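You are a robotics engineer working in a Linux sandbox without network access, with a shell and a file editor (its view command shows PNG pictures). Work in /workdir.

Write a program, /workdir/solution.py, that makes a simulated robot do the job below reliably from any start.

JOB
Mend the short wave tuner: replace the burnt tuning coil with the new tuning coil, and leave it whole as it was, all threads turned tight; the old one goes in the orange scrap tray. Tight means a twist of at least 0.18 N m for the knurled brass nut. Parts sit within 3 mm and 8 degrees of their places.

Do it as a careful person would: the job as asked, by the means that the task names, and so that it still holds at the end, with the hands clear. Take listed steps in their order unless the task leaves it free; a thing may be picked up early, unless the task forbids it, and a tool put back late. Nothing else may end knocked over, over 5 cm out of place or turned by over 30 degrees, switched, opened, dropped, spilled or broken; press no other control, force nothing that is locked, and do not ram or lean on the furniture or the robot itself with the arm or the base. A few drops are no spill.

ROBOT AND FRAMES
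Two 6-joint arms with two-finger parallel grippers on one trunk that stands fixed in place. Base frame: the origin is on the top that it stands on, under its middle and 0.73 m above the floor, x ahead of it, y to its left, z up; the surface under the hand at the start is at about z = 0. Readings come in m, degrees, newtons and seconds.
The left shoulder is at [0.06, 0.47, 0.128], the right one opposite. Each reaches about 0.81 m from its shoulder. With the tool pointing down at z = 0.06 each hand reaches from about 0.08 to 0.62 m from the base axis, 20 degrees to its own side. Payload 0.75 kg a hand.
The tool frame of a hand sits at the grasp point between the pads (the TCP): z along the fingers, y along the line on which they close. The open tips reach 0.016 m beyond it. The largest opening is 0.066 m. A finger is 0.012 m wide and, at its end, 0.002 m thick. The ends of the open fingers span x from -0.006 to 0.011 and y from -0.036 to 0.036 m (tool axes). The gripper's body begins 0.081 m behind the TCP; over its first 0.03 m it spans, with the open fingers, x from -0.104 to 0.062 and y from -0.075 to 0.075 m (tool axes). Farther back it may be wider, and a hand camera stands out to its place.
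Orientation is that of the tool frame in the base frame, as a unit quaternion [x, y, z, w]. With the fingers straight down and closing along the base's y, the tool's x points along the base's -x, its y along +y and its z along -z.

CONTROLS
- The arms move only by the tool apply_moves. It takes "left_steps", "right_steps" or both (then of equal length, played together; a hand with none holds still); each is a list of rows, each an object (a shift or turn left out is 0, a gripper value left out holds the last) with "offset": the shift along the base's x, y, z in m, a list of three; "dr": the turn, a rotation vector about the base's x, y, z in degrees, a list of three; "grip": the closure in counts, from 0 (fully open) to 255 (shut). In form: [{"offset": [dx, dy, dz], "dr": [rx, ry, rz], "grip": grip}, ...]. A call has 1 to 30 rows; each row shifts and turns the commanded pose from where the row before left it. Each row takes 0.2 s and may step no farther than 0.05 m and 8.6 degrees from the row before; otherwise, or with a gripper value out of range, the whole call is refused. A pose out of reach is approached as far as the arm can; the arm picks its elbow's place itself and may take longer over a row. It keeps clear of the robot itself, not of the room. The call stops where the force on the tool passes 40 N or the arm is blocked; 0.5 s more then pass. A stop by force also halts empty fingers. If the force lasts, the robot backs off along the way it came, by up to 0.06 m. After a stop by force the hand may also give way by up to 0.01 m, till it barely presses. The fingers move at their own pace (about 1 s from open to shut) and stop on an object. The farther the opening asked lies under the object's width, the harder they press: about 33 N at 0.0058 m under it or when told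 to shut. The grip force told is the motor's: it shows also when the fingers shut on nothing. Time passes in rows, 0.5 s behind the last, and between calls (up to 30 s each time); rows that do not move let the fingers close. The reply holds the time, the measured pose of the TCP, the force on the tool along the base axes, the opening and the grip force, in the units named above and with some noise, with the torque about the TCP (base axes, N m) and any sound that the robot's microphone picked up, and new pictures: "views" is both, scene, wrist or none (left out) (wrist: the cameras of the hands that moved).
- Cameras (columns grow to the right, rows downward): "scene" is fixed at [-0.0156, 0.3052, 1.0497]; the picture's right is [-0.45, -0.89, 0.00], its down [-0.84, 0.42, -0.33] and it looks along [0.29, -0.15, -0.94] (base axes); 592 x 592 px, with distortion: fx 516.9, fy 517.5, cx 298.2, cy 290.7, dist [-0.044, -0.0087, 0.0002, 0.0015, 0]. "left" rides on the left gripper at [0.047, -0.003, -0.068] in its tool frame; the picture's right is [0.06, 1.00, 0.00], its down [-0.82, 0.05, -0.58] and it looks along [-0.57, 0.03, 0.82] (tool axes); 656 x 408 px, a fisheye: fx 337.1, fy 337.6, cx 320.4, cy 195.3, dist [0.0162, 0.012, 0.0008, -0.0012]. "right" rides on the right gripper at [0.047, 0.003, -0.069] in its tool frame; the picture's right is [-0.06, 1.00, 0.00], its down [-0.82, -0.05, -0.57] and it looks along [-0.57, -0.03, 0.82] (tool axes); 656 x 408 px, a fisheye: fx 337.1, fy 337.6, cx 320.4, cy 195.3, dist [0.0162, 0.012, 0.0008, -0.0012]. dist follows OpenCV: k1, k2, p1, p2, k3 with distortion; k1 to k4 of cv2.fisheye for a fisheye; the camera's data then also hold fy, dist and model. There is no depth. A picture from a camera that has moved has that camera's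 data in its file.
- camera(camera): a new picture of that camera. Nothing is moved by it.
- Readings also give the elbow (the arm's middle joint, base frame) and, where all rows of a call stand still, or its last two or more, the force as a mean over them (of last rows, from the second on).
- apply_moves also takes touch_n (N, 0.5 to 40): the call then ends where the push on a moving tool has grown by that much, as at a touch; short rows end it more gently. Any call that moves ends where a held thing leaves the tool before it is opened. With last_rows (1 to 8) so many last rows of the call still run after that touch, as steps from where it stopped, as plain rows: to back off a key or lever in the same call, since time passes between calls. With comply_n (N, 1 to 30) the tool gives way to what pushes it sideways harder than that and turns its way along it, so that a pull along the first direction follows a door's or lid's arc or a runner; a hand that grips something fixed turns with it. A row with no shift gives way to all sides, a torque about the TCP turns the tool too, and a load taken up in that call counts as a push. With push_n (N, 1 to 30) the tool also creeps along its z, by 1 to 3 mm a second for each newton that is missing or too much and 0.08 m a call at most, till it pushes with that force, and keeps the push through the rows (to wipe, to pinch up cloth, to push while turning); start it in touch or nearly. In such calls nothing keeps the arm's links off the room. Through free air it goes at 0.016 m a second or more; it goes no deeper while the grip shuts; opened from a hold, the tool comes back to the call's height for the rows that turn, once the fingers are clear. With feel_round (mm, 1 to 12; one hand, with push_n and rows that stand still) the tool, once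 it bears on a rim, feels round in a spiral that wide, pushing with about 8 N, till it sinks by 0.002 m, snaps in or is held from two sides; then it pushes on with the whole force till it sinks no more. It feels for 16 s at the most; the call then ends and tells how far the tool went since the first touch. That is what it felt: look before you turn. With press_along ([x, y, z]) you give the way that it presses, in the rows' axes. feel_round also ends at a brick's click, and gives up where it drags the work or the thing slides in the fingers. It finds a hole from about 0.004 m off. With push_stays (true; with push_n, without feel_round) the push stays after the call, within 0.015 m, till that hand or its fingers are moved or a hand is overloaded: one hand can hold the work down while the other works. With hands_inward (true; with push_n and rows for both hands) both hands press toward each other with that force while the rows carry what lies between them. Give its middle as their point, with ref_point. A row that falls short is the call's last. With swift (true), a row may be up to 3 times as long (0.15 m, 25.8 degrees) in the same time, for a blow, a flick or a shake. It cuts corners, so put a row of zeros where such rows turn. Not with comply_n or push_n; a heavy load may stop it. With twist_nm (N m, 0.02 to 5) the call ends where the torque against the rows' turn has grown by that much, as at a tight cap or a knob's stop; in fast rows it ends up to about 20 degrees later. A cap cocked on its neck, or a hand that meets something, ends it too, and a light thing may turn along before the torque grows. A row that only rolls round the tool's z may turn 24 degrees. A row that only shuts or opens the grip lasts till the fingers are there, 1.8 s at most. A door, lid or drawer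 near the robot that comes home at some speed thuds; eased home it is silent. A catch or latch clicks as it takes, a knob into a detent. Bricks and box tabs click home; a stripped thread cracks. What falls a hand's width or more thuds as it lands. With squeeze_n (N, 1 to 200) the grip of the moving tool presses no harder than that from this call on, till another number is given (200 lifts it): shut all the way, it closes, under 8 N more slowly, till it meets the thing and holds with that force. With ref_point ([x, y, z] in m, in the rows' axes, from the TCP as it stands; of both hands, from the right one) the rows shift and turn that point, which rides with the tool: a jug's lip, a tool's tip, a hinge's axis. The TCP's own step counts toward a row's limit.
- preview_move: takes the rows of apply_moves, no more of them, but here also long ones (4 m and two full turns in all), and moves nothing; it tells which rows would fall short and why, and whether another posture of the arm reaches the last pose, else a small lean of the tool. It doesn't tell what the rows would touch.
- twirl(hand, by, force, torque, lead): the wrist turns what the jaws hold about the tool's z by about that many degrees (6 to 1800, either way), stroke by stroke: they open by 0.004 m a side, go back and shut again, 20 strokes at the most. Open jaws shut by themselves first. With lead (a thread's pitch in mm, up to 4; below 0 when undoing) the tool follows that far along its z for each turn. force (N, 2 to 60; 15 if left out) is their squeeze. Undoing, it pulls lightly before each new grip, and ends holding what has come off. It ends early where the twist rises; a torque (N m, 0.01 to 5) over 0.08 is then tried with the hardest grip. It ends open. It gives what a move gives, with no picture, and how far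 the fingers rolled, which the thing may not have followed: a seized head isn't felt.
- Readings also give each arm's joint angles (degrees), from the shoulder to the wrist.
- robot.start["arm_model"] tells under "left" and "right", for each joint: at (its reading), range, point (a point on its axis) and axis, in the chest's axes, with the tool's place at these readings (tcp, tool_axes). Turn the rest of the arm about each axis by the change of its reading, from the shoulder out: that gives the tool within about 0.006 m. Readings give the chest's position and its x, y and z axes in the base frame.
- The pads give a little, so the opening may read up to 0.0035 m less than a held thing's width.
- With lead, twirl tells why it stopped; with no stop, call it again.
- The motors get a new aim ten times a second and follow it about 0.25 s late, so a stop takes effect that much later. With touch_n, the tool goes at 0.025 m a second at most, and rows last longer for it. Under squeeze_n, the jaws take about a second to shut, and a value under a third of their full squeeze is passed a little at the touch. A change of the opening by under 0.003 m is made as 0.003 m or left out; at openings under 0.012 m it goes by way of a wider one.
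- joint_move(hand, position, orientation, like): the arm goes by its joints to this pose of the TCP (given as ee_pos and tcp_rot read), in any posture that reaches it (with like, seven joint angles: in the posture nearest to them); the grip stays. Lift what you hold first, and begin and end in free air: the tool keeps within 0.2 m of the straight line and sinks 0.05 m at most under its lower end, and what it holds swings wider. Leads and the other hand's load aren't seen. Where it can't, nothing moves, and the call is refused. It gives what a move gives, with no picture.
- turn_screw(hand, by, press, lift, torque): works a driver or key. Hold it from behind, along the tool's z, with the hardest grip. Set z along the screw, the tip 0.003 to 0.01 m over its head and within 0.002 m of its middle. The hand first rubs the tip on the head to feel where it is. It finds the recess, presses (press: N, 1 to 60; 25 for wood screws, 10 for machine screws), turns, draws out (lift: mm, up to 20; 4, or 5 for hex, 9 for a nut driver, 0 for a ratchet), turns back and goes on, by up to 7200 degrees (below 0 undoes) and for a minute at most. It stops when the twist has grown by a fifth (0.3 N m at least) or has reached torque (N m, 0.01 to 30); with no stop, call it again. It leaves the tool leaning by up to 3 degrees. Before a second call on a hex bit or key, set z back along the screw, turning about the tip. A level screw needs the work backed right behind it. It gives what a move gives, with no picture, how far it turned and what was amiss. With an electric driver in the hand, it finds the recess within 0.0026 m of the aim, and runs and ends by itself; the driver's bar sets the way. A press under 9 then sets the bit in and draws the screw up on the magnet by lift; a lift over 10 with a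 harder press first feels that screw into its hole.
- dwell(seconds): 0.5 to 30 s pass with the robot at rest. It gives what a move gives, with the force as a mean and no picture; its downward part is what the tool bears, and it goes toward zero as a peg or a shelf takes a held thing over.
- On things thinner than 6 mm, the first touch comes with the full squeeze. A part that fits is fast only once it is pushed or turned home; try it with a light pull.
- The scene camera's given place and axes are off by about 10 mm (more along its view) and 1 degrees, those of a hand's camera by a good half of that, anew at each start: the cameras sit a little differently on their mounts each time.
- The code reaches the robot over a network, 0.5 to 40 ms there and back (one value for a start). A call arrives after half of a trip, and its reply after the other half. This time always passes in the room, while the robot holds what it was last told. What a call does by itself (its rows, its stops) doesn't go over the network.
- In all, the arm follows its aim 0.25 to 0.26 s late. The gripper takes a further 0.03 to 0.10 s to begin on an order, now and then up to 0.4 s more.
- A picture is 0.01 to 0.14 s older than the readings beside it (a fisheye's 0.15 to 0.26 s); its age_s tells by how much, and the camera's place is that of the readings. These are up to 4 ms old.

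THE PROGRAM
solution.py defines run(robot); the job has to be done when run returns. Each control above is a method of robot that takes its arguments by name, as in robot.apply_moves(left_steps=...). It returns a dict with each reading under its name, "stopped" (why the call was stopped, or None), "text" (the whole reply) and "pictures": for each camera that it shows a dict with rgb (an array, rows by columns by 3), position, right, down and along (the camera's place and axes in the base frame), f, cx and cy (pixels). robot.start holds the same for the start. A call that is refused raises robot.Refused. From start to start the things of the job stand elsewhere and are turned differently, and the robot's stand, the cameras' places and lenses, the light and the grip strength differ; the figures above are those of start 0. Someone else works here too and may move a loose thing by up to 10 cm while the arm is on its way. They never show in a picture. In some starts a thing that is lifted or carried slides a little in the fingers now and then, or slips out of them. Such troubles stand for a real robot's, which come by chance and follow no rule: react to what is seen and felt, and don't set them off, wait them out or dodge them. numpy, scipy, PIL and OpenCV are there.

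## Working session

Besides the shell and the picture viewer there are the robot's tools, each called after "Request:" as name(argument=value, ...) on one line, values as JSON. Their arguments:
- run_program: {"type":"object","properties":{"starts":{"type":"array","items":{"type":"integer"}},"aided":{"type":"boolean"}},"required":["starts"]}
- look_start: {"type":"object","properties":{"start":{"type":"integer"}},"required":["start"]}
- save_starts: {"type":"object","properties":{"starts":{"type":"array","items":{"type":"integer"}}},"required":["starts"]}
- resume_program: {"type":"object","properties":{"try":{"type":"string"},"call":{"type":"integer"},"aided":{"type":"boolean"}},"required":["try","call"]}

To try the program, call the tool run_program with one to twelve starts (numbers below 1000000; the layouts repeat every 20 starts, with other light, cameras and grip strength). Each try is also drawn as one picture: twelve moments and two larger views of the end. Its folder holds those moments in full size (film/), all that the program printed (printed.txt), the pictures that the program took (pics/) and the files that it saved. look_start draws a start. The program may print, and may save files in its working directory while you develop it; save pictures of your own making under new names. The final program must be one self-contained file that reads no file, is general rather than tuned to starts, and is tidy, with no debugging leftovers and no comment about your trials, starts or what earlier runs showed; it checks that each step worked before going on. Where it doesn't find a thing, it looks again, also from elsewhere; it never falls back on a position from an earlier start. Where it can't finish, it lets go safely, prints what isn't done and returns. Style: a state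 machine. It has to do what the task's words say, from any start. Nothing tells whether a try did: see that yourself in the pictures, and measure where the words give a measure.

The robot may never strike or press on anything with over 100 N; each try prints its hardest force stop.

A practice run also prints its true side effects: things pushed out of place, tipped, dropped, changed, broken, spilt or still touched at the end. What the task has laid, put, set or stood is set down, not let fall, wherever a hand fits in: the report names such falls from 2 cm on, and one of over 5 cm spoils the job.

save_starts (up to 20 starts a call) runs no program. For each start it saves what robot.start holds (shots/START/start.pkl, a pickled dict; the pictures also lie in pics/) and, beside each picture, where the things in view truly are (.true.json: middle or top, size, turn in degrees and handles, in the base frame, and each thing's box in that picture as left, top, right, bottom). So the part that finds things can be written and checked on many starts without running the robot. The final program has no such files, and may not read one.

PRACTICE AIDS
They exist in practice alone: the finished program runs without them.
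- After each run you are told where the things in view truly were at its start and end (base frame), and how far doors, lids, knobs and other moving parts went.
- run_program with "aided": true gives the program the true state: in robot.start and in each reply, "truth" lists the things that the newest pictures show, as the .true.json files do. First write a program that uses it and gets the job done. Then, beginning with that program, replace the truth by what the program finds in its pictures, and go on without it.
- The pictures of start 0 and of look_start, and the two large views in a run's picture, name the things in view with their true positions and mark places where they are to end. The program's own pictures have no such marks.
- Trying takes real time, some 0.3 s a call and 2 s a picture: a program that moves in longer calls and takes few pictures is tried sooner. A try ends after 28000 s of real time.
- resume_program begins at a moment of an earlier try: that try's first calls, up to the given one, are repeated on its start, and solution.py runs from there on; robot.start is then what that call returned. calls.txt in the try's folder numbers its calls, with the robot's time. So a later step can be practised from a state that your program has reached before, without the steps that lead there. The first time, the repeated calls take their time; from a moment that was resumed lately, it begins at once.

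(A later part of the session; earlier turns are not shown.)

```bash
cd /workdir; cat dev/p9_job.py
```

```text
# ---------------------------------------------------------------- the job

STROKE_END = 145 * DEG
HOLD_SPOT, FINGERTIP = np.array([0, -0.039, DECK]), np.array([0.004, 0, 0.017])
# Twists on the nut beyond the wrist's own friction, in N m: aimed at, and accepted if the pads slip first.
AIMED_TWIST, LEAST_TWIST = 0.28, 0.23
SEAT_STIFFNESS = 0.03 / DEG


class Job(Hands):
    """The state machine: each state looks, acts and returns the next state."""

    def __init__(self, link):
        super().__init__(link)
        self.plugged = BURNT
        self.turns = 0.0
        self.twists = []
        self.interrupted, self.dropped_at = None, None

    def run(self):
        state, troubles, in_a_row = self.survey, 0, 0
        for _ in range(150):
            try:
                state, in_a_row = state(), 0
            except (Trouble, self.robot.link.Refused) as trouble:
                print(f"Trouble in {state.__doc__}: {trouble}")
                troubles, in_a_row = troubles + 1, in_a_row + 1
                self.note_setback()
                if state != self.recover:
                    self.interrupted = state
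                state = self.recover
            if state is None:
                return print("The tuner is mended.")
            if troubles > 20 or in_a_row > 4:
                break
        self.give_up(self.interrupted if state == self.recover else state)

    def give_up(self, state):
        for arm in self.robot.arms:
            for action in (self.free_hand, self.put_down_here, self.rest):
                try:
                    action(arm)
                except (Trouble, self.robot.link.Refused) as trouble:
                    print(f"Trouble in leaving off: {trouble}")
        print(f"Not done: {state.__doc__}, and the steps after it.")

    def put_down_here(self, arm):
        """Lowers what the hand holds, as it hangs, on to whatever is below."""
        if arm.held:
            for _ in range(8):
                self.robot.go(arm, arm.tool - Z * max(0, self.gap(arm) - 8 * MM), 0.012)
            self.robot.feel(arm, -0.02)
            self.let_go(arm)

    def free_hand(self, arm):
        """Puts down what the hand still holds, and draws it back from whatever it is near."""
        robot, bench = self.robot, self.bench
        if arm.held and not arm.spans(arm.held.part):
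            self.dropped_at, arm.held = arm.tool.p * [1, 1, 0] + Z * 0.03, None
        if arm.held:
            part, pose = arm.held.part, load_pose(arm)
            if bench.is_on_rod(pose) and pose.p[2] < ROD_TOP + part.mouth - 3 * MM:
                self.lower(arm, Pose([*pose.p[:2], min(pose.p[2], part.loose)], pose.R))
                self.let_go(arm)
            else:
                if self.gap(arm) < 12 * MM:
                    self.lift(arm)
                self.park(arm)
        elif self.gap(arm) < 12 * MM:
            if arm.width > 3 * MM:
                robot.grip(arm, arm.width + 12 * MM)
            robot.go(arm, backed(arm.tool, CAN), 0.015, free=False)

    def recover(self):
        """getting the hands free and finding what is lost"""
        self.bench.survey.loosen()
        self.resting.clear()
        for arm in sorted(self.robot.arms, key=lambda arm: not arm.held):
            self.free_hand(arm)
        if self.interrupted != self.survey:
            for part in (CAN, NUT, BURNT, NEW):
                if self.bench.pose_of(part) is None:
                    self.find(part, self.dropped_at)
        return self.interrupted

    def survey(self):
        """finding the tuner, the tray and the new coil"""
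        bench = self.bench
        for arm in self.robot.arms:
            view = bench.view(self.robot.link.start["pictures"][arm.name], arm)
            bench.survey.see_fingers(view)
            bench.see_board(view)
            bench.see_tuner(view)
        if not bench.survey.knows_tuner:
            self.find_tuner()
        bench.board[:] = [[np.inf], [-np.inf]]
        for arm in self.robot.arms:
            for swung, lean, away in ((0, 10, 0.25), (35, 15, 0.17), (-35, 30, 0.17)):
                view = self.look_at(arm, bench.tuner @ np.array([0, 0.01, 0.09]), away, swung * DEG, lean * DEG)
                if view and not bench.see_tuner(view):
                    raise Trouble("the tuner is not where it was")
        for thing, side in ((TRAY, -0.24), (NEW, 0.26)):
            for view in self.views_of(bench.tuner @ (Y * side), 0.27):
                bench.see(view, STAND)
                if bench.see(view, thing):
                    break
            else:
                raise Trouble(f"the {thing.name} is nowhere to be seen")
        return self.take_off_nut

    def grip_nut(self):
        plan = self.plan(NUT)
        self.take(NUT, plan)
        return plan.arm

    def regrip_nut(self, arm, way):
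        """Lets go of the nut, rolls back to where a stroke in direction `way` begins, and grips again."""
        robot, grasp = self.robot, NUT.grasp(0.0, NUT.beyonds[0])
        place = load_pose(arm).p
        self.release(arm)
        robot.roll(arm, -way * STROKE_END - arm.rolled)
        _, nut = self.sight(arm, NUT, Pose(place, (arm.tool @ grasp.inv()).R))
        self.close_on(arm, NUT, nut, grasp)
        return nut.p[2]

    def take_off_nut(self):
        """taking off the nut"""
        robot = self.robot
        self.find(NUT)
        if self.bench.is_parked(NUT):
            return self.take_off_can
        if NUT not in self.bench.on_rod:
            self.put_aside(NUT)
            return self.take_off_nut
        arm = self.grip_nut()
        for _ in range(14):
            height = self.regrip_nut(arm, -1)
            robot.roll(arm, -STROKE_END - arm.rolled, 14 * DEG)
            if height > NUT.loose - 2.5 * MM and robot.feel(arm, 5 * MM):
                self.lift(arm)
                self.park(arm)
                return self.take_off_nut
        raise Trouble("the nut does not come off")

    def take_off_can(self):
        """taking off the can"""
        self.find(CAN)
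        if self.bench.is_parked(CAN):
            return self.unplug_burnt_coil
        self.put_aside(CAN)
        return self.take_off_can

    def plan_unplugging(self):
        """A hand and its pose for holding the tuner down, and a plan for the other hand to pull."""
        bench, best = self.bench, (np.inf, None)
        spot, coil = bench.tuner @ HOLD_SPOT, bench.pose_of(BURNT)
        for holder in self.robot.arms:
            puller, holds, pulls = self.robot.other(holder), [], []
            for swung, lean, roll in product((-30, -15, 0, 15, 30), (35, 45), (-160, 0, 160)):
                pose = (pointing(spot, heading(spot - holder.shoulder) + swung * DEG, lean * DEG)
                        @ Pose(R=turn(Z * roll * DEG)) @ Pose(-FINGERTIP))
                strain = strain_of(holder, [pose + Z * 5 * MM, backed(pose, BURNT)], 0, bench.solids())
                if strain < np.inf:
                    holds.append((strain + (lean - 35) / 20, pose, hand_cloud(holder, [pose], 0)))
            for tilt, spun in product((20, 28, 36), spins(coil)):
                grasp = BURNT.grasp(tilt * DEG, BURNT.beyonds[0])
                tools = [spun @ grasp, backed(spun @ grasp, BURNT), spun @ grasp + Z * 0.045]
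                strain = strain_of(puller, tools, opening(BURNT), bench.solids(BURNT))
                if strain < np.inf:
                    pulls.append((strain + tilt / 40, Plan(puller, grasp, spun), hand_cloud(puller, tools, opening(BURNT))))
            for hold, pull in product(holds, pulls):
                gap = cloud_gap(hold[2], pull[2])
                strain = hold[0] + pull[0] + (max(0, 30 * MM - gap) / (10 * MM)) ** 2 if gap > 8 * MM else np.inf
                best = min(best, (strain, (holder, hold[1], pull[1])), key=lambda pair: pair[0])
        if best[1] is None:
            raise Trouble("the two hands have no room at the tuner")
        return best[1]

    def hold_tuner_down(self, arm, pose):
        robot = self.robot
        self.travel(arm, backed(pose, BURNT))
        robot.grip(arm, 0, 30)
        robot.go(arm, pose + Z * 5 * MM, 0.012)
        robot.settle(arm, pose + Z * 4 * MM, across=1.5 * MM, height=2.5 * MM, angle=1.5 * DEG)
        if robot.feel(arm, -12 * MM, FINGERTIP) or not robot.exert(arm, -Z * 21, FINGERTIP, rows=8):
            raise Trouble("the hand does not come to rest on the tuner")
        self.bench.survey.loosen(1 * MM, 0.5 * DEG)

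    def unplug_burnt_coil(self):
        """pulling the burnt coil out of its socket"""
        robot = self.robot
        if self.plugged is not BURNT:
            return self.scrap_burnt_coil
        self.find(BURNT)
        holder, pose, plan = self.plan_unplugging()
        self.hold_tuner_down(holder, pose)
        self.take(BURNT, plan, alone=False)
        arm, start, holding = plan.arm, plan.arm.tool, holder.tool
        inward = unit((arm.shoulder - start.p) * [1, 1, 0])
        for force in range(4, 42, 2):
            pulled = robot.exert(arm, force * (Z + 0.15 * inward), rows=2)
            if "pop" in robot.heard or arm.tool.p[2] - start.p[2] > 5 * MM + 3 * max(0, holder.tool.p[2] - holding.p[2]):
                self.plugged = None
            if self.plugged is None or not pulled or holder.tool.p[2] > holding.p[2] + 3 * MM:
                break
        if arm.tool.p[2] > start.p[2] + 14 * MM:
            robot.go(arm, start + Z * 10 * MM, 0.006, free=False)
        self.let_go(arm)
        robot.go(holder, backed(holder.tool, BURNT), 0.01, free=False)
        self.bench.survey.loosen()
        if self.plugged:
            raise Trouble("the burnt coil does not come out")
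        return self.scrap_burnt_coil

    def scrap_places(self):
        tray = self.bench.places[TRAY]
        return [BURNT.lying(tray.p * [1, 1, 0] + Z * TRAY_FLOOR, heading(tray.R[:, 1]) + way * DEG)
                for way in (0, 180, 25, -25, 155, 205, 60, -60, 120, 240)]

    def scrap_burnt_coil(self):
        """putting the burnt coil in the scrap tray"""
        self.find(BURNT)
        if self.bench.is_in_tray(BURNT):
            return self.lay_on_new_coil
        self.find(TRAY)
        plan = self.plan(BURNT, self.scrap_places())
        if plan is None:
            self.put_aside(BURNT)
        else:
            self.take(BURNT, plan)
            self.lift(plan.arm)
            self.set_down(plan.arm, self.scrap_places)
        return self.scrap_burnt_coil

    def lay_on(self, part):
        """Tells whether a part is well down on the rod; if not, brings it there or to a handier place."""
        self.find(part)
        if self.bench.on_rod.get(part, np.inf) < part.loose + 2.8 * MM:
            return True
        plan = self.plan(part, [self.bench.tuner + Z * part.loose])
        if plan is None:
            self.put_aside(part)
        else:
            self.take(part, plan)
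            self.slip_on(plan.arm, self.lift(plan.arm))
            self.let_go(plan.arm)
        return False

    def lay_on_new_coil(self):
        """putting the new coil on the rod"""
        return self.plug_new_coil if self.lay_on(NEW) else self.lay_on_new_coil

    def align_pins(self, arm, view, coil):
        """Turns the held coil until the stripe over its pins runs along the tuner, as the socket does."""
        for _ in range(4):
            stripe = stripe_heading(view, coil)
            if stripe is None:
                raise Trouble("the coil's stripe is not to be seen")
            miss = wrap(stripe - heading(self.bench.tuner.R[:, 1]), np.pi)
            if abs(miss) < 2 * DEG:
                return
            self.robot.roll(arm, miss, 10 * DEG)
            view, coil = self.look(arm), load_pose(arm)
            view.uncover()

    def plug_new_coil(self):
        """pressing the new coil into its socket"""
        robot = self.robot
        if self.plugged is NEW:
            return self.put_on_can
        if not self.lay_on(NEW):
            return self.plug_new_coil
        plan = self.plan(NEW)
        view, coil = self.take(NEW, plan)
        arm = plan.arm
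        self.align_pins(arm, view, coil)
        for wiggle in np.array([0, 3, -6, 9, -12, 16, -20]) * DEG:
            robot.roll(arm, wiggle, 3 * DEG)
            robot.feel(arm, -12 * MM)
            if load_pose(arm).p[2] < NEW.home + 4.5 * MM:
                break
        else:
            raise Trouble("the coil's pins do not find their holes")
        for force in range(8, 42, 2):
            if not robot.exert(arm, -Z * force, rows=2) or "snap" in robot.heard:
                break
        if "snap" in robot.heard or not robot.feel(arm, 4 * MM):
            self.plugged = NEW
        self.let_go(arm)
        if self.plugged is not NEW:
            raise Trouble("the new coil does not hold in its socket")
        return self.put_on_can

    def put_on_can(self):
        """putting the can back"""
        return self.lay_on_nut if self.lay_on(CAN) else self.put_on_can

    def lay_on_nut(self):
        """putting the nut on the rod"""
        self.turns = 0.0
        return self.tighten_nut if self.lay_on(NUT) else self.lay_on_nut

    def screw_on(self, arm):
        """One stroke, in steps that shrink as the twist grows; returns the twist that the nut took twice."""
        robot, begun, place = self.robot, arm.rolled, arm.tool.p
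        robot.exert(arm, -Z * 1)
        step, loaded, taken = 3 * DEG, 0.0, [0.0, 0.0]
        while (arm.rolled < STROKE_END and taken[-2] < AIMED_TWIST and loaded < 16 * DEG
               and norm((arm.tool.p - place)[:2]) < 5 * MM):
            robot.roll(arm, step)
            self.twists.append(arm.twist)
            twist = arm.twist - min(np.median(self.twists), 0.13)
            taken, loaded = sorted(taken + [twist]), loaded + step * (twist > LEAST_TWIST)
            step = np.clip((AIMED_TWIST + 0.03 - twist) / SEAT_STIFFNESS, 1.5 * DEG, 9 * DEG)
        self.turns += (arm.rolled - begun) / (2 * np.pi)
        return taken[-2]

    def tighten_nut(self):
        """screwing the nut tight"""
        if NUT not in self.bench.on_rod:
            return self.lay_on_nut
        arm = self.grip_nut()
        for _ in range(14):
            self.regrip_nut(arm, 1)
            twist = self.screw_on(arm)
            if twist > LEAST_TWIST:
                print(f"The nut took {twist:.2f} N m after {self.turns:.1f} turns.")
                self.let_go(arm)
                return self.check_work
        self.lift(arm)
        raise Trouble("the nut does not get tight")

    def check_work(self):
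        """checking the work"""
        bench = self.bench
        self.find(NUT)
        if not bench.is_home(NUT, 3 * MM if self.turns > 4.5 else 1.7 * MM):
            return self.take_off_nut
        for arm in self.robot.arms:
            self.rest(arm)
        return None


def run(robot):
    Job(robot).run()
```

```bash
cd /workdir; cat dev/p7_bench.py dev/p8_hands.py
```

```text
# ---------------------------------------------------------------- the bench

Hold = namedtuple("Hold", "part grasp")


def load_pose(arm):
    return arm.tool @ arm.held.grasp.inv()


def convincing(found):
    return found.found >= 28 and found.share > 0.5


def plausible(found):
    return found.found >= 22 and found.share > (0.3 if found.found >= 50 else 0.4)


def likelier(expected, other):
    """The fit at the expected place, unless the other is clearly better."""
    return other if other.share > expected.share + 0.1 and other.found > expected.found else expected


class Bench:
    """What is known of the things on the board, and how pictures keep it up to date."""

    def __init__(self, robot):
        self.survey = Survey(robot)
        self.on_rod = {part: part.home for part in (BURNT, CAN, NUT)}
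        self.places, self.gains = {}, {}
        self.robot_posts = [Cylinder(Pose(), 0.08, 0, 1)] + [Cylinder(Pose(arm.shoulder), 0.08, -1, 0.03) for arm in robot.arms]
        self.board = np.array([[np.inf, np.inf], [-np.inf, -np.inf]])

    @property
    def tuner(self):
        return self.survey.tuner

    def pose_of(self, thing):
        return self.tuner + Z * self.on_rod[thing] if thing in self.on_rod else self.places.get(thing)

    def floor(self, places):
        """The height of the board, or of the bench in front of it."""
        return BOARD_TOP * (places[..., 0] > self.board[0, 0])

    def is_on_rod(self, pose):
        return norm((pose.p - self.tuner.p)[:2]) < 9 * MM and pose.axis[2] > 0.9

    def is_home(self, part, within=1.5 * MM):
        return abs(self.on_rod.get(part, np.inf) - part.home) < within

    def is_in_tray(self, part):
        if part not in self.places or TRAY not in self.places:
            return False
        middle = self.places[TRAY].inv() @ part.middle(self.places[part])
        return bool(((middle > TRAY.low) & (middle < TRAY.high))[:2].all())

    def is_parked(self, part):
        return part in self.places and norm((self.tuner.inv() @ part.middle(self.places[part]))[:2] - PARKING[part]).min() < 0.02

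    def forget(self, thing):
        self.on_rod.pop(thing, None)
        self.places.pop(thing, None)

    def note(self, thing, pose):
        self.forget(thing)
        if isinstance(thing, Part) and self.is_on_rod(pose):
            self.on_rod[thing] = max(pose.p[2], thing.home)
        elif isinstance(thing, Part):
            self.places[thing] = pose + Z * max(0, self.floor(thing.middle(pose)) - thing.surface(pose)[:, 2].min())
        else:
            self.places[thing] = upright(pose.p * [1, 1, 0], heading(pose.R[:, 0]))

    def tuner_solids(self, without):
        """The tuner with all that is on its rod."""
        return ([TUNER.solid(self.tuner), Box(self.tuner, *CAPACITOR), Cylinder(self.tuner, ROD_RADIUS, 0, ROD_TOP)]
                + [part.solid(self.pose_of(part)) for part in self.on_rod if part is not without])

    def solids(self, without=None):
        """All that a hand must not touch; the things behind the board count as a stepped wall."""
        near, far = min(self.board[0, 0], 0.25), np.clip(self.board[1, 0], 0.45, 0.8)
        solids = [Box(Pose(), -np.ones(3), np.array([1, 1, 0])),
                  Box(Pose(X * near), np.array([-3 * MM, -1, -1]), np.array([1, 1, BOARD_TOP])), *self.robot_posts,
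                  Box(Pose(X * far), np.array([0, -1, 0]), np.array([1, 1, 0.15])),
                  Box(Pose(X * far), np.array([0.07, -1, 0]), np.array([1, 1, 0.28]))]
        if self.survey.knows_tuner:
            solids += self.tuner_solids(without)
        for thing, pose in self.places.items():
            if thing is TRAY:
                for low, high in zip(TRAY.low + [[0, 0, 0], [0, 0, 0], [0, 0, 0], [0.096, 0, 0], [0, 0.126, 0]],
                                     TRAY.high - [[0, 0, 0.026], [0.096, 0, 0], [0, 0.126, 0], [0, 0, 0], [0, 0, 0]]):
                    solids.append(Box(pose, low, high))
            elif thing is not without:
                solids.append(thing.solid(pose))
        return solids

    def tuner_outline(self, eye):
        edges, top = TUNER.outline(eye), max([0.07, *self.on_rod.values()])
        if top < ROD_TOP - 6 * MM:
            return edges + rod_outline(eye, top + 2 * MM)
        if self.is_home(CAN):
            edges.append(ring(CAN.radius, CAN.home, pale_edge))
        if self.is_home(NUT, 0.7 * MM):
            edges.append(half_ring(eye, NUT.radius, NUT.home, ends(is_brass), False, 40))
        return edges

    def view(self, picture, arm):
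        view = View(picture, arm, self.gains.get(arm))
        self.gains[arm] = view.gain
        self.survey.drift(view)
        return view

    def see_tuner(self, view):
        """Looks for the tuner where it was, then allows for a nudge, then searches the view."""
        survey = self.survey
        if survey.knows_tuner:
            if survey.see_tuner(view, self.tuner_outline):
                return True
            survey.loosen(6 * MM, 3 * DEG)
            if survey.see_tuner(view, self.tuner_outline):
                return True
        return survey.find_tuner(view, self.tuner_outline)

    def see_board(self, view):
        mask = (is_board(cv2.blur(view.image, (5, 5))) & (view.hidden == 0)).astype(np.uint8)
        count, labels, stats, _ = cv2.connectedComponentsWithStats(cv2.erode(mask, np.ones((3, 3), np.uint8)))
        if count > 1 and stats[1:, 4].max() > 12000:
            pixels = np.argwhere(labels == 1 + stats[1:, 4].argmax())[::11, ::-1].astype(float)
            points = view.at_height(pixels, BOARD_TOP)
            near = points[norm(points - view.pose.p) < 1.8 * view.pose.p[2], :2]
            if len(near) > 100:
                low, high = np.percentile(near, [0.3, 99.7], axis=0)
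                self.board = np.array([np.minimum(self.board[0], low), np.maximum(self.board[1], high)])

    def see_hold(self, view):
        """Measures how the held part sits between the fingers, in which it may have slid or swung."""
        part, grasp = view.arm.held
        grip = grasp.inv() @ (-Z * part.grip_depth)
        to_base = np.kron(np.eye(2), view.tool.R) @ lever(grasp.inv().p - grip)
        doubt = to_base @ spread(np.array([2, 0.7, 2]) * MM, np.array([0.8, 4, 0.8]) * DEG) @ to_base.T
        found = as_before = fit(view, part.held_outline, load_pose(view.arm), doubt, 12)
        if found.share < 0.7:
            guesses = [view.tool @ Pose(grip, turn(Y * angle)) @ Pose(-grip) @ grasp.inv()
                       for angle in np.arange(-56, 57, 8) * DEG]
            shifts = grid(view.tool.R[:, 0] * 2.5 * MM, view.tool.axis * 2.5 * MM, int(part.length / (8 * MM)) + 2)
            found = likelier(found, best_fit(view, part.held_outline, guesses, shifts, 2.5 * MM, doubt))
        if convincing(found):
            view.arm.held = Hold(part, found.pose.inv() @ view.tool)
        view.cover(part.surface(load_pose(view.arm)))
        return convincing(found) or plausible(as_before)

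    def fit_on_rod(self, view, part):
        doubt = self.survey.doubt(view, self.pose_of(part).p) + spread([0.4 * MM, 0.4 * MM, 3 * MM], 1 * DEG)
        heights = np.arange(part.home, ROD_TOP + part.mouth + 2 * MM, 2 * MM)
        return best_fit(view, part.outline, [self.tuner + Z * z for z in heights], np.zeros((1, 3)), 2 * MM, doubt)

    def fit_in_place(self, view, thing):
        pose = self.places[thing]
        found = fit(view, thing.outline, pose, thing.doubt, view.reach(pose.p, spread(2 * MM, 0)))
        return found if found.share > 0.7 else likelier(found, search(view, thing, thing.outline, [pose], thing.doubt))

    def could_show(self, view, thing, pose):
        """Whether a thing could be at `pose`, clear of the tuner, and would be in plain sight there."""
        if not self.may_be_at(thing, pose.p):
            return False
        if isinstance(thing, Block):
            return True
        if self.is_on_rod(pose):
            return pose.p[2] > thing.home - 6 * MM
        if view.shows(view.project(thing.surface(pose))).mean() < 0.75:
            return False
        inner = min(thing.radius, thing.length / 2)
        core = pose @ np.linspace(-Z * inner, Z * (inner - thing.length), 4)
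        sight = np.linspace(thing.middle(pose), view.pose.p, 80)
        return all(distance(solid, core).min() > inner - 6 * MM and distance(solid, sight).min() > 3 * MM
                   for solid in self.tuner_solids(thing))

    @staticmethod
    def right_way_round(view, part, found):
        """The fit as it is, unless the part's two ends show clearly that it lies the other way round."""
        flipped = part.flipped(found.pose)
        other = fit(view, part.outline, flipped, part.doubt, view.reach(flipped.p, spread(2 * MM, 0)))
        return other if merit(other) > 1.12 * merit(found) else found

    def see(self, view, thing):
        """The thing's pose as this view shows it, at its known place or else within a push of it; or None."""
        found = (self.fit_on_rod(view, thing) if thing in self.on_rod
                 else self.fit_in_place(view, thing) if thing in self.places else NO_FIT)
        if not convincing(found):
            other = search(view, thing, thing.outline, list(self.guesses(view, thing)), thing.doubt,
                           lambda pose: self.could_show(view, thing, pose))
            found = likelier(found, other) if convincing(other) and (thing is not CAN or merit(other) > 27) else found
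        if found.found and isinstance(thing, Part) and not self.is_on_rod(found.pose):
            found = self.right_way_round(view, thing, found)
        if not plausible(found):
            return None
        self.note(thing, found.pose)
        return self.places.get(thing, found.pose)

    def refresh(self, view, without=None):
        """Looks again at the loose things whose places are in the view."""
        for thing, pose in list(self.places.items()):
            if thing is not without and norm(pose.p - view.pose.p) < 0.4 and view.shows(view.project(pose.p), thing is not TRAY):
                self.see(view, thing)

    def guesses(self, view, thing):
        """Poses on the board, on the tuner's deck, on the can and on the rod that would suit the view."""
        ledges = []
        if isinstance(thing, Part):
            yield from (self.tuner + Z * z for z in np.arange(thing.home, ROD_TOP + thing.mouth + 2 * MM, 5 * MM))
            ledges.append((TUNER.solid(self.tuner), DECK))
        if thing is NUT and CAN in self.on_rod:
            ledges.append((CAN.solid(self.pose_of(CAN)), self.on_rod[CAN]))
        for pixel in [pixel for pixel in patches(view, thing) if self.may_be_at(thing, view.at_height(pixel, 0.04))][:12]:
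            yield from thing.rests(view, pixel, self.floor(view.at_height(pixel, 2 * BOARD_TOP)))
            for solid, top in ledges:
                yield from (pose for pose in thing.rests(view, pixel, top)
                            if distance(solid, thing.middle(pose)[None] * [1, 1, 0] + Z * top)[0] < 5 * MM)

    def may_be_at(self, thing, place):
        known = self.pose_of(thing)
        if known is not None and norm((place - known.p)[:2]) > 0.16:
            return False
        return bool(((place[:2] > self.board[0] - [0.1, 0.1]) & (place[:2] < self.board[1] + [-0.01, 0.1])).all())

    def free_spots(self, part, spots):
        """Those of the spots round the tuner that are level and have room for the part."""
        spots = self.tuner @ np.c_[spots, np.zeros(len(spots))]
        spots[:, 2] = self.floor(spots)
        room = max(part.radius, part.length / 2)
        on_board = ((spots[:, :2] > self.board[0] + room) & (spots[:, :2] < self.board[1] - room)).all(1)
        before_board = (spots[:, 0] < self.board[0, 0] - room - 0.01) & (norm(spots) > 0.195)
        gaps = np.min([distance(solid, spots + Z * 8 * MM) for solid in self.solids(part)[2:]], axis=0)
        return spots[(on_board | before_board) & (gaps > room + 0.018)]


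# Places to put parts aside, in the tuner's frame.  The nut goes on the bench, as the board gives under the work.
PARKING = {NUT: [(-0.185, -0.08), (-0.185, 0.08), (-0.185, -0.14), (-0.185, 0.14), (-0.185, -0.21), (-0.185, 0.21),
                 (-0.22, -0.15), (-0.22, 0.15), (-0.105, 0.06), (-0.105, -0.06)],
           CAN: [(-0.1, -0.125), (-0.1, 0.19), (-0.105, -0.09), (-0.105, 0.16), (-0.105, -0.19), (0.115, -0.10), (0.12, 0.06)]}
SPARE_ROOM = [(-0.06, 0.22), (-0.03, -0.115), (0.0, 0.2), (0.04, -0.115), (-0.08, 0.3), (-0.1, -0.125), (0.08, 0.22),
              (0.0, 0.36), (0.11, -0.14), (0.09, 0.32), (-0.11, 0.12)]


# ---------------------------------------------------------------- handling

Plan = namedtuple("Plan", "arm grasp pose")
# Angles between the tool and a part's axis, the handiest first.
TILTS = np.array([0, 15, 25, 35, -55, 55, -48, 48, -62, 62, 90, -90, 72, -72, 108, -108, 125, -125, 140, -140,
                  180, 155]) * DEG
# Where the mouth of a bore is tried, round the place at which the rod was seen.
TRIES = [np.zeros(3)] + [radius * level(angle * DEG) for radius, count in ((1.5 * MM, 6), (2.9 * MM, 10))
                         for angle in np.arange(count) * 360 / count]


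def spins(pose):
    """The turns of a round part about its own axis at which it can be gripped."""
    angles = np.arange(0, 360, 15) if abs(pose.axis[2]) > 0.7 else (0, 180, 20, -20, 160, -160)
    return [pose @ upright(np.zeros(3), angle * DEG) for angle in angles]


def spun_like(pose, other):
    return Pose(pose.p, swing(other.axis, pose.axis) @ other.R)


def opening(part):
    return min(OPENING, 2 * part.radius + 15 * MM)


def backed(tool, part):
    """The tool drawn back from a grip until the fingers are clear of the part."""
    return tool + Z * 0.015 * norm(tool.axis[:2]) - tool.axis * (0.026 if part is NUT else 0.045)


class Hands:
    """Looking for things, taking them, carrying them and putting them on the board or the rod."""

    def __init__(self, link):
        self.robot = Robot(link)
        self.bench = Bench(self.robot)
        self.resting = set()
        self.attempt, self.setbacks = None, []

    # ---- moving and looking

    def gap(self, arm):
        return clearance(arm, [arm.q], hand_spheres(arm), self.bench.solids())

    def nearest_arms(self, point):
        return sorted((arm for arm in self.robot.arms if not arm.held), key=lambda arm: norm(point - arm.shoulder))

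    def travel(self, arm, pose, alone=True):
        other = self.robot.other(arm)
        if alone and not other.held:
            self.rest(other)
        self.resting.discard(arm)
        goal = arm.posture(pose)
        path = goal is not None and route(arm, goal, self.bench.solids(), other)
        if not path or not self.robot.follow(arm, path, 0.03 if arm.held else 0.04):
            raise Trouble(f"the {arm.name} hand did not get where it had to go")
        if not arm.knows_aim and self.gap(arm) > 0.04:
            self.robot.reset_aim(arm)

    def rest(self, arm):
        if arm not in self.resting:
            self.travel(arm, pointing([0.28, 0.4 * arm.side, 0.2], -0.3 * arm.side), alone=False)
            self.resting.add(arm)

    def look(self, arm, sure=False):
        """A new view; it also shows how a held part hangs, and with `sure` it has to."""
        view = self.bench.view(self.robot.picture(arm), arm)
        if arm.held and not self.bench.see_hold(view) and sure:
            raise Trouble(f"the {arm.held.part.name} does not hang as it should")
        return view

    def look_at(self, arm, point, away, swung=0.0, lean=0.0):
        """A view of `point`, under the fingertips and `away` from the camera; None if out of reach."""
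        spot = Pose(-arm.mount.p - away * (turn(-Y * 19 * DEG) @ Z))
        for more, less in product((0, 12, 24, 36), (1, 0.5)):
            pose = pointing(point, heading(point - arm.shoulder) + swung * less, lean + more * DEG) @ spot
            if strain_of(arm, [pose], OPENING, self.bench.solids()) < 1:
                self.travel(arm, pose)
                if arm.width < OPENING - 4 * MM:
                    self.robot.grip(arm, OPENING)
                view = self.look(arm)
                self.bench.see_board(view)
                return view
        return None

    def views_of(self, known, away):
        """Views of the place where a thing was, then of all parts of the board, the nearest first."""
        middle = np.array([0.35, 0, 0]) if known is None else known
        sweep = sorted((np.array([x, y, 0.02]) for x in (0.22, 0.34, 0.46) for y in (-0.38, -0.13, 0.13, 0.38)),
                       key=lambda point: norm(point - middle))
        near = [] if known is None else [(known, away, 0.0), (known, away + 0.06, 45 * DEG)]
        for point, away, swung in near + [(point, 0.3, 0.0) for point in sweep]:
            for arm in self.nearest_arms(point):
                view = self.look_at(arm, point, away, swung)
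                if view:
                    yield view
                    break

    def find_tuner(self):
        known = self.bench.tuner @ np.array([0, 0.02, 0.08]) if self.bench.survey.knows_tuner else None
        for view in self.views_of(known, 0.22):
            if self.bench.see_tuner(view):
                return view
        raise Trouble("the tuner is nowhere to be seen")

    def find(self, thing, near=None):
        bench = self.bench
        if thing in bench.on_rod and bench.see(self.find_tuner(), thing):
            return
        pose = bench.pose_of(thing)
        for view in self.views_of(near if pose is None else thing.middle(pose), 0.2):
            bench.refresh(view, without=thing)
            if bench.see(view, thing):
                return self.look_at_end(thing)
        bench.forget(thing)
        raise Trouble(f"the {thing.name} is nowhere to be seen")

    def look_at_end(self, thing):
        """Looks along a can or a nut that lies on its side, whose two ends look alike from above."""
        pose = self.bench.pose_of(thing)
        if thing in (CAN, NUT) and abs(pose.axis[2]) < 0.7:
            middle = thing.middle(pose)
            for arm in self.nearest_arms(middle):
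                swung = np.clip(wrap(heading(pose.axis) - heading(middle - arm.shoulder), np.pi), -55 * DEG, 55 * DEG)
                view = self.look_at(arm, middle, 0.18, swung, 24 * DEG)
                if view and self.bench.see(view, thing):
                    return

    # ---- planning

    def rise(self, part, pose):
        """How far a part has to be lifted from `pose` to be free."""
        on_rod = self.bench.is_on_rod(pose)
        return max(0.0, ROD_TOP + part.length + 15 * MM - pose.p[2]) if on_rod else 0.045

    def note_setback(self):
        if self.attempt:
            self.setbacks.append(self.attempt)
        self.attempt = None

    def reluctance(self, tool):
        """Grows once more than one attempt with the tool at about this pose has come to nothing."""
        changes = [tool.change_from(failed) / np.repeat([0.04, 30 * DEG], 3) for failed in self.setbacks]
        return max(0, sum(np.exp(-change @ change) for change in changes) - 1)

    def best_spin(self, arm, part, grasp, poses, lifting=True):
        """The least strain at which the arm can take or leave the part at one of the poses, and that pose."""
        solids, best = self.bench.solids(part), (np.inf, None)
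        for rank, pose in enumerate(poses):
            rise = Z * self.rise(part, pose) * lifting
            for spun in spins(pose):
                tool = spun @ grasp
                strain = strain_of(arm, [tool, backed(tool, part), tool + rise], opening(part), solids)
                strain += 4 * abs(tool.R[2, 1]) + rank / len(poses) + self.reluctance(tool)
                best = min(best, (strain, spun), key=lambda pair: pair[0])
            if best[0] < (rank + 1) / len(poses) + 0.5:
                break
        return best

    def plan(self, part, targets=None):
        """An arm and a grasp that suit the part where it is and at one of the targets; or None.

        Without targets the part is to be turned or pressed where it is, with the tool along its axis.
        """
        pose, best = self.bench.pose_of(part), (np.inf, None)
        beyonds = part.beyonds if pose.axis[2] < 0.7 else part.beyonds[:1]
        for rank, tilt in enumerate([0.0] if targets is None else TILTS):
            for arm, beyond in product(self.robot.arms, beyonds):
                grasp = part.grasp(tilt, beyond)
                strain, spun = self.best_spin(arm, part, grasp, [pose], targets is not None)
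                strain += 0.1 * rank + (beyond - beyonds[0]) / (5 * MM)
                if targets is not None and strain < best[0]:
                    strain += self.best_spin(arm, part, grasp, targets)[0]
                best = min(best, (strain, Plan(arm, grasp, spun)), key=lambda pair: pair[0])
            if best[0] < 0.1 * rank + 1:
                break
        return best[1]

    def standing_room(self, part):
        return [] if part.pins else [part.standing(spot) for spot in self.bench.free_spots(part, PARKING[part])]

    def lying_room(self, part):
        """Lying poses at the free places; best are those with the top towards a shoulder, whence it is easily stood up."""
        return [part.lying(spot, heading(min((arm.shoulder - spot for arm in self.robot.arms), key=norm)) + way * DEG)
                for way in (0, 30, -30, 60, -60, 90, -90, 135, -135, 180) for spot in self.bench.free_spots(part, SPARE_ROOM)]

    def inverted_room(self, part):
        return [Pose(spot, turn(Y * np.pi)) for spot in self.bench.free_spots(part, SPARE_ROOM)]

    @property
    def rooms(self):
        return self.standing_room, self.lying_room, self.inverted_room

    # ---- taking and leaving

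    def sight(self, arm, part, expected):
        """A close view of a part that should be at `expected`, and the pose that it shows."""
        view = self.look(arm)
        located = part in self.bench.on_rod and self.bench.see_tuner(view)
        pose = self.bench.see(view, part) or (self.bench.pose_of(part) if located else None)
        if pose is None or norm(pose.p - expected.p) > 10 * MM or pose.axis @ expected.axis < np.cos(12 * DEG):
            raise Trouble(f"the {part.name} is not where it was")
        return view, spun_like(Pose(pose.p) if part in self.bench.on_rod else pose, expected)

    def take(self, part, plan, alone=True):
        """Grips the part as planned; returns the last view of it from before."""
        if plan is None:
            raise Trouble(f"no hand can take the {part.name} where it is")
        robot, arm, self.attempt = self.robot, plan.arm, plan.pose @ plan.grasp
        self.travel(arm, backed(self.attempt, part), alone)
        if abs(arm.width - opening(part)) > 3 * MM:
            robot.grip(arm, opening(part))
        view, pose = self.sight(arm, part, plan.pose)
        robot.go(arm, pose @ plan.grasp + Z * 2 * MM, 0.012)
        self.close_on(arm, part, pose, plan.grasp)
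        return view, pose

    def close_on(self, arm, part, pose, grasp):
        self.robot.settle(arm, pose @ grasp, across=0.8 * MM, height=1.2 * MM, angle=1.5 * DEG)
        if norm(arm.tool.p - pose @ grasp.p) > 3.5 * MM:
            raise Trouble(f"the fingers do not get round the {part.name}")
        self.robot.grip(arm, 0, part.squeeze)
        if not arm.spans(part):
            raise Trouble(f"the fingers missed the {part.name}")
        arm.held = Hold(part, grasp + Z * (pose.inv() @ arm.tool.p - grasp.p)[2])
        if part in self.bench.on_rod:
            self.bench.survey.loosen(1 * MM, 0.5 * DEG)
        self.bench.forget(part)

    def lift(self, arm):
        start = arm.tool
        rise = self.rise(arm.held.part, load_pose(arm))
        for _ in range(3):
            if rise < 7 * MM or self.robot.feel(arm, start.p[2] + 7 * MM - arm.tool.p[2]):
                break
            self.robot.exert(arm, np.zeros(3), rows=2)
        else:
            raise Trouble(f"the {arm.held.part.name} does not come free")
        self.robot.go(arm, start + Z * rise, 0.012, free=False)
        return self.look(arm)

    def release(self, arm):
        part, pose = arm.held.part, load_pose(arm)
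        self.robot.exert(arm, np.zeros(3), rows=2)
        self.robot.grip(arm, opening(part))
        arm.held, self.attempt = None, None
        self.bench.note(part, pose)
        if part in self.bench.on_rod:
            self.bench.survey.loosen(1 * MM, 0.5 * DEG)

    def let_go(self, arm):
        part = arm.held.part
        self.release(arm)
        self.robot.go(arm, backed(arm.tool, part), 0.015, free=False)

    def spin_for(self, arm, targets):
        part, grasp = arm.held
        for spare in (0, 5 * MM):
            _, pose = self.best_spin(arm, part, grasp, [target + Z * spare for target in targets])
            if pose is not None:
                self.attempt = pose @ grasp
                return pose - Z * spare
        raise Trouble(f"the {arm.name} hand cannot put the {part.name} down as it holds it")

    def lower(self, arm, pose):
        """Lowers the held part until it rests at about `pose`; tells how much higher it stays."""
        if load_pose(arm).p[2] > pose.p[2] + 6 * MM:
            self.robot.go(arm, pose @ arm.held.grasp + Z * 4 * MM, 0.01, free=False)
        self.robot.feel(arm, min(pose.p[2] - load_pose(arm).p[2], 0) - 6 * MM)
        return load_pose(arm).p[2] - pose.p[2]

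    def set_down(self, arm, targets):
        """Sets the held part down at one of the poses that `targets()` gives, looking once more from above."""
        for _ in range(4):
            pose = self.spin_for(arm, targets())
            self.travel(arm, pose @ arm.held.grasp + Z * 0.045)
            self.bench.refresh(self.look(arm))
            target = min(targets(), key=lambda target: norm(target.p - pose.p), default=None)
            if target and norm(target.p - pose.p) < 8 * MM and (load_pose(arm).axis @ pose.axis) > np.cos(8 * DEG):
                if self.lower(arm, spun_like(target, pose)) > 12 * MM:
                    raise Trouble(f"something is in the way of the {arm.held.part.name}")
                return self.let_go(arm)
        raise Trouble(f"the place for the {arm.held.part.name} does not stay put")

    def park(self, arm):
        part, grasp = arm.held
        for room in self.rooms:
            if self.best_spin(arm, part, grasp, [pose + Z * 5 * MM for pose in room(part)])[1]:
                return self.set_down(arm, lambda: room(part))
        raise Trouble(f"there is no place for the {part.name} as it is held")

    def put_aside(self, part):
        """Brings a part to a free place, as near upright as one grip can."""
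        plan = next(filter(None, (self.plan(part, room(part)) for room in self.rooms)), None)
        self.take(part, plan)
        self.lift(plan.arm)
        self.park(plan.arm)

    def look_past_load(self, arm, tool, view):
        """Sights the rod from as near the pose `tool` as the held part and the fingers allow, if they do."""
        tuner, solids = self.bench.tuner, self.bench.solids()
        rod = tuner @ np.vstack([ring(6 * MM, z, None, 6).points for z in (ROD_TOP, ROD_TOP - 10 * MM)])
        case = tuner @ np.vstack([edges.points for edges in TUNER.outline(tuner.inv() @ (tool @ arm.mount.p))])
        for shift in sorted(grid(X * 0.012, Y * 0.012, 9), key=norm):
            seen_from = view.tool @ (tool + shift).inv()
            if (view.shows(view.project(seen_from @ rod)).all() and view.shows(view.project(seen_from @ case)).sum() > 25
                    and strain_of(arm, [tool + shift], arm.width, solids) < np.inf):
                self.travel(arm, tool + shift)
                if not self.bench.see_tuner(self.look(arm, sure=True)):
                    raise Trouble("the tuner is not where it was")
                return
        self.travel(arm, tool)

    def slip_on(self, arm, view):
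        """Lowers the held part over the rod as far as it goes by itself."""
        robot, bench, part = self.robot, self.bench, arm.held.part
        spun = self.spin_for(arm, [bench.tuner + Z * part.loose])
        above = Z * self.rise(part, spun)
        self.look_past_load(arm, spun @ arm.held.grasp + above, view)
        if norm((bench.tuner.p - spun.p)[:2]) > 15 * MM:
            raise Trouble("the tuner has moved")
        loose = Pose(bench.tuner.p + Z * part.loose, spun.R)
        robot.go(arm, loose @ arm.held.grasp + above, 0.012)
        entry = loose + Z * (ROD_TOP + part.mouth - part.loose)
        for count, offset in enumerate(TRIES):
            if count % 3 == 0:
                robot.go(arm, entry @ arm.held.grasp + offset + Z * 4 * MM, 0.012, free=False)
                self.look(arm, sure=True)
            goal, mouth = entry @ arm.held.grasp + offset, arm.held.grasp.inv() @ (-Z * part.mouth)
            robot.go(arm, goal + Z * 2.5 * MM, 0.006, free=False)
            robot.settle(arm, goal + Z * 2.5 * MM, across=0.35 * MM, height=1.3 * MM, angle=0.8 * DEG, point=mouth)
            robot.feel(arm, ROD_TOP - 5 * MM - (arm.tool @ mouth)[2], mouth)
            if (arm.tool @ mouth)[2] < ROD_TOP - 3 * MM:
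                self.look(arm)
                return self.lower(arm, loose + offset / 2)
        raise Trouble(f"the {part.name} does not go over the rod")
```

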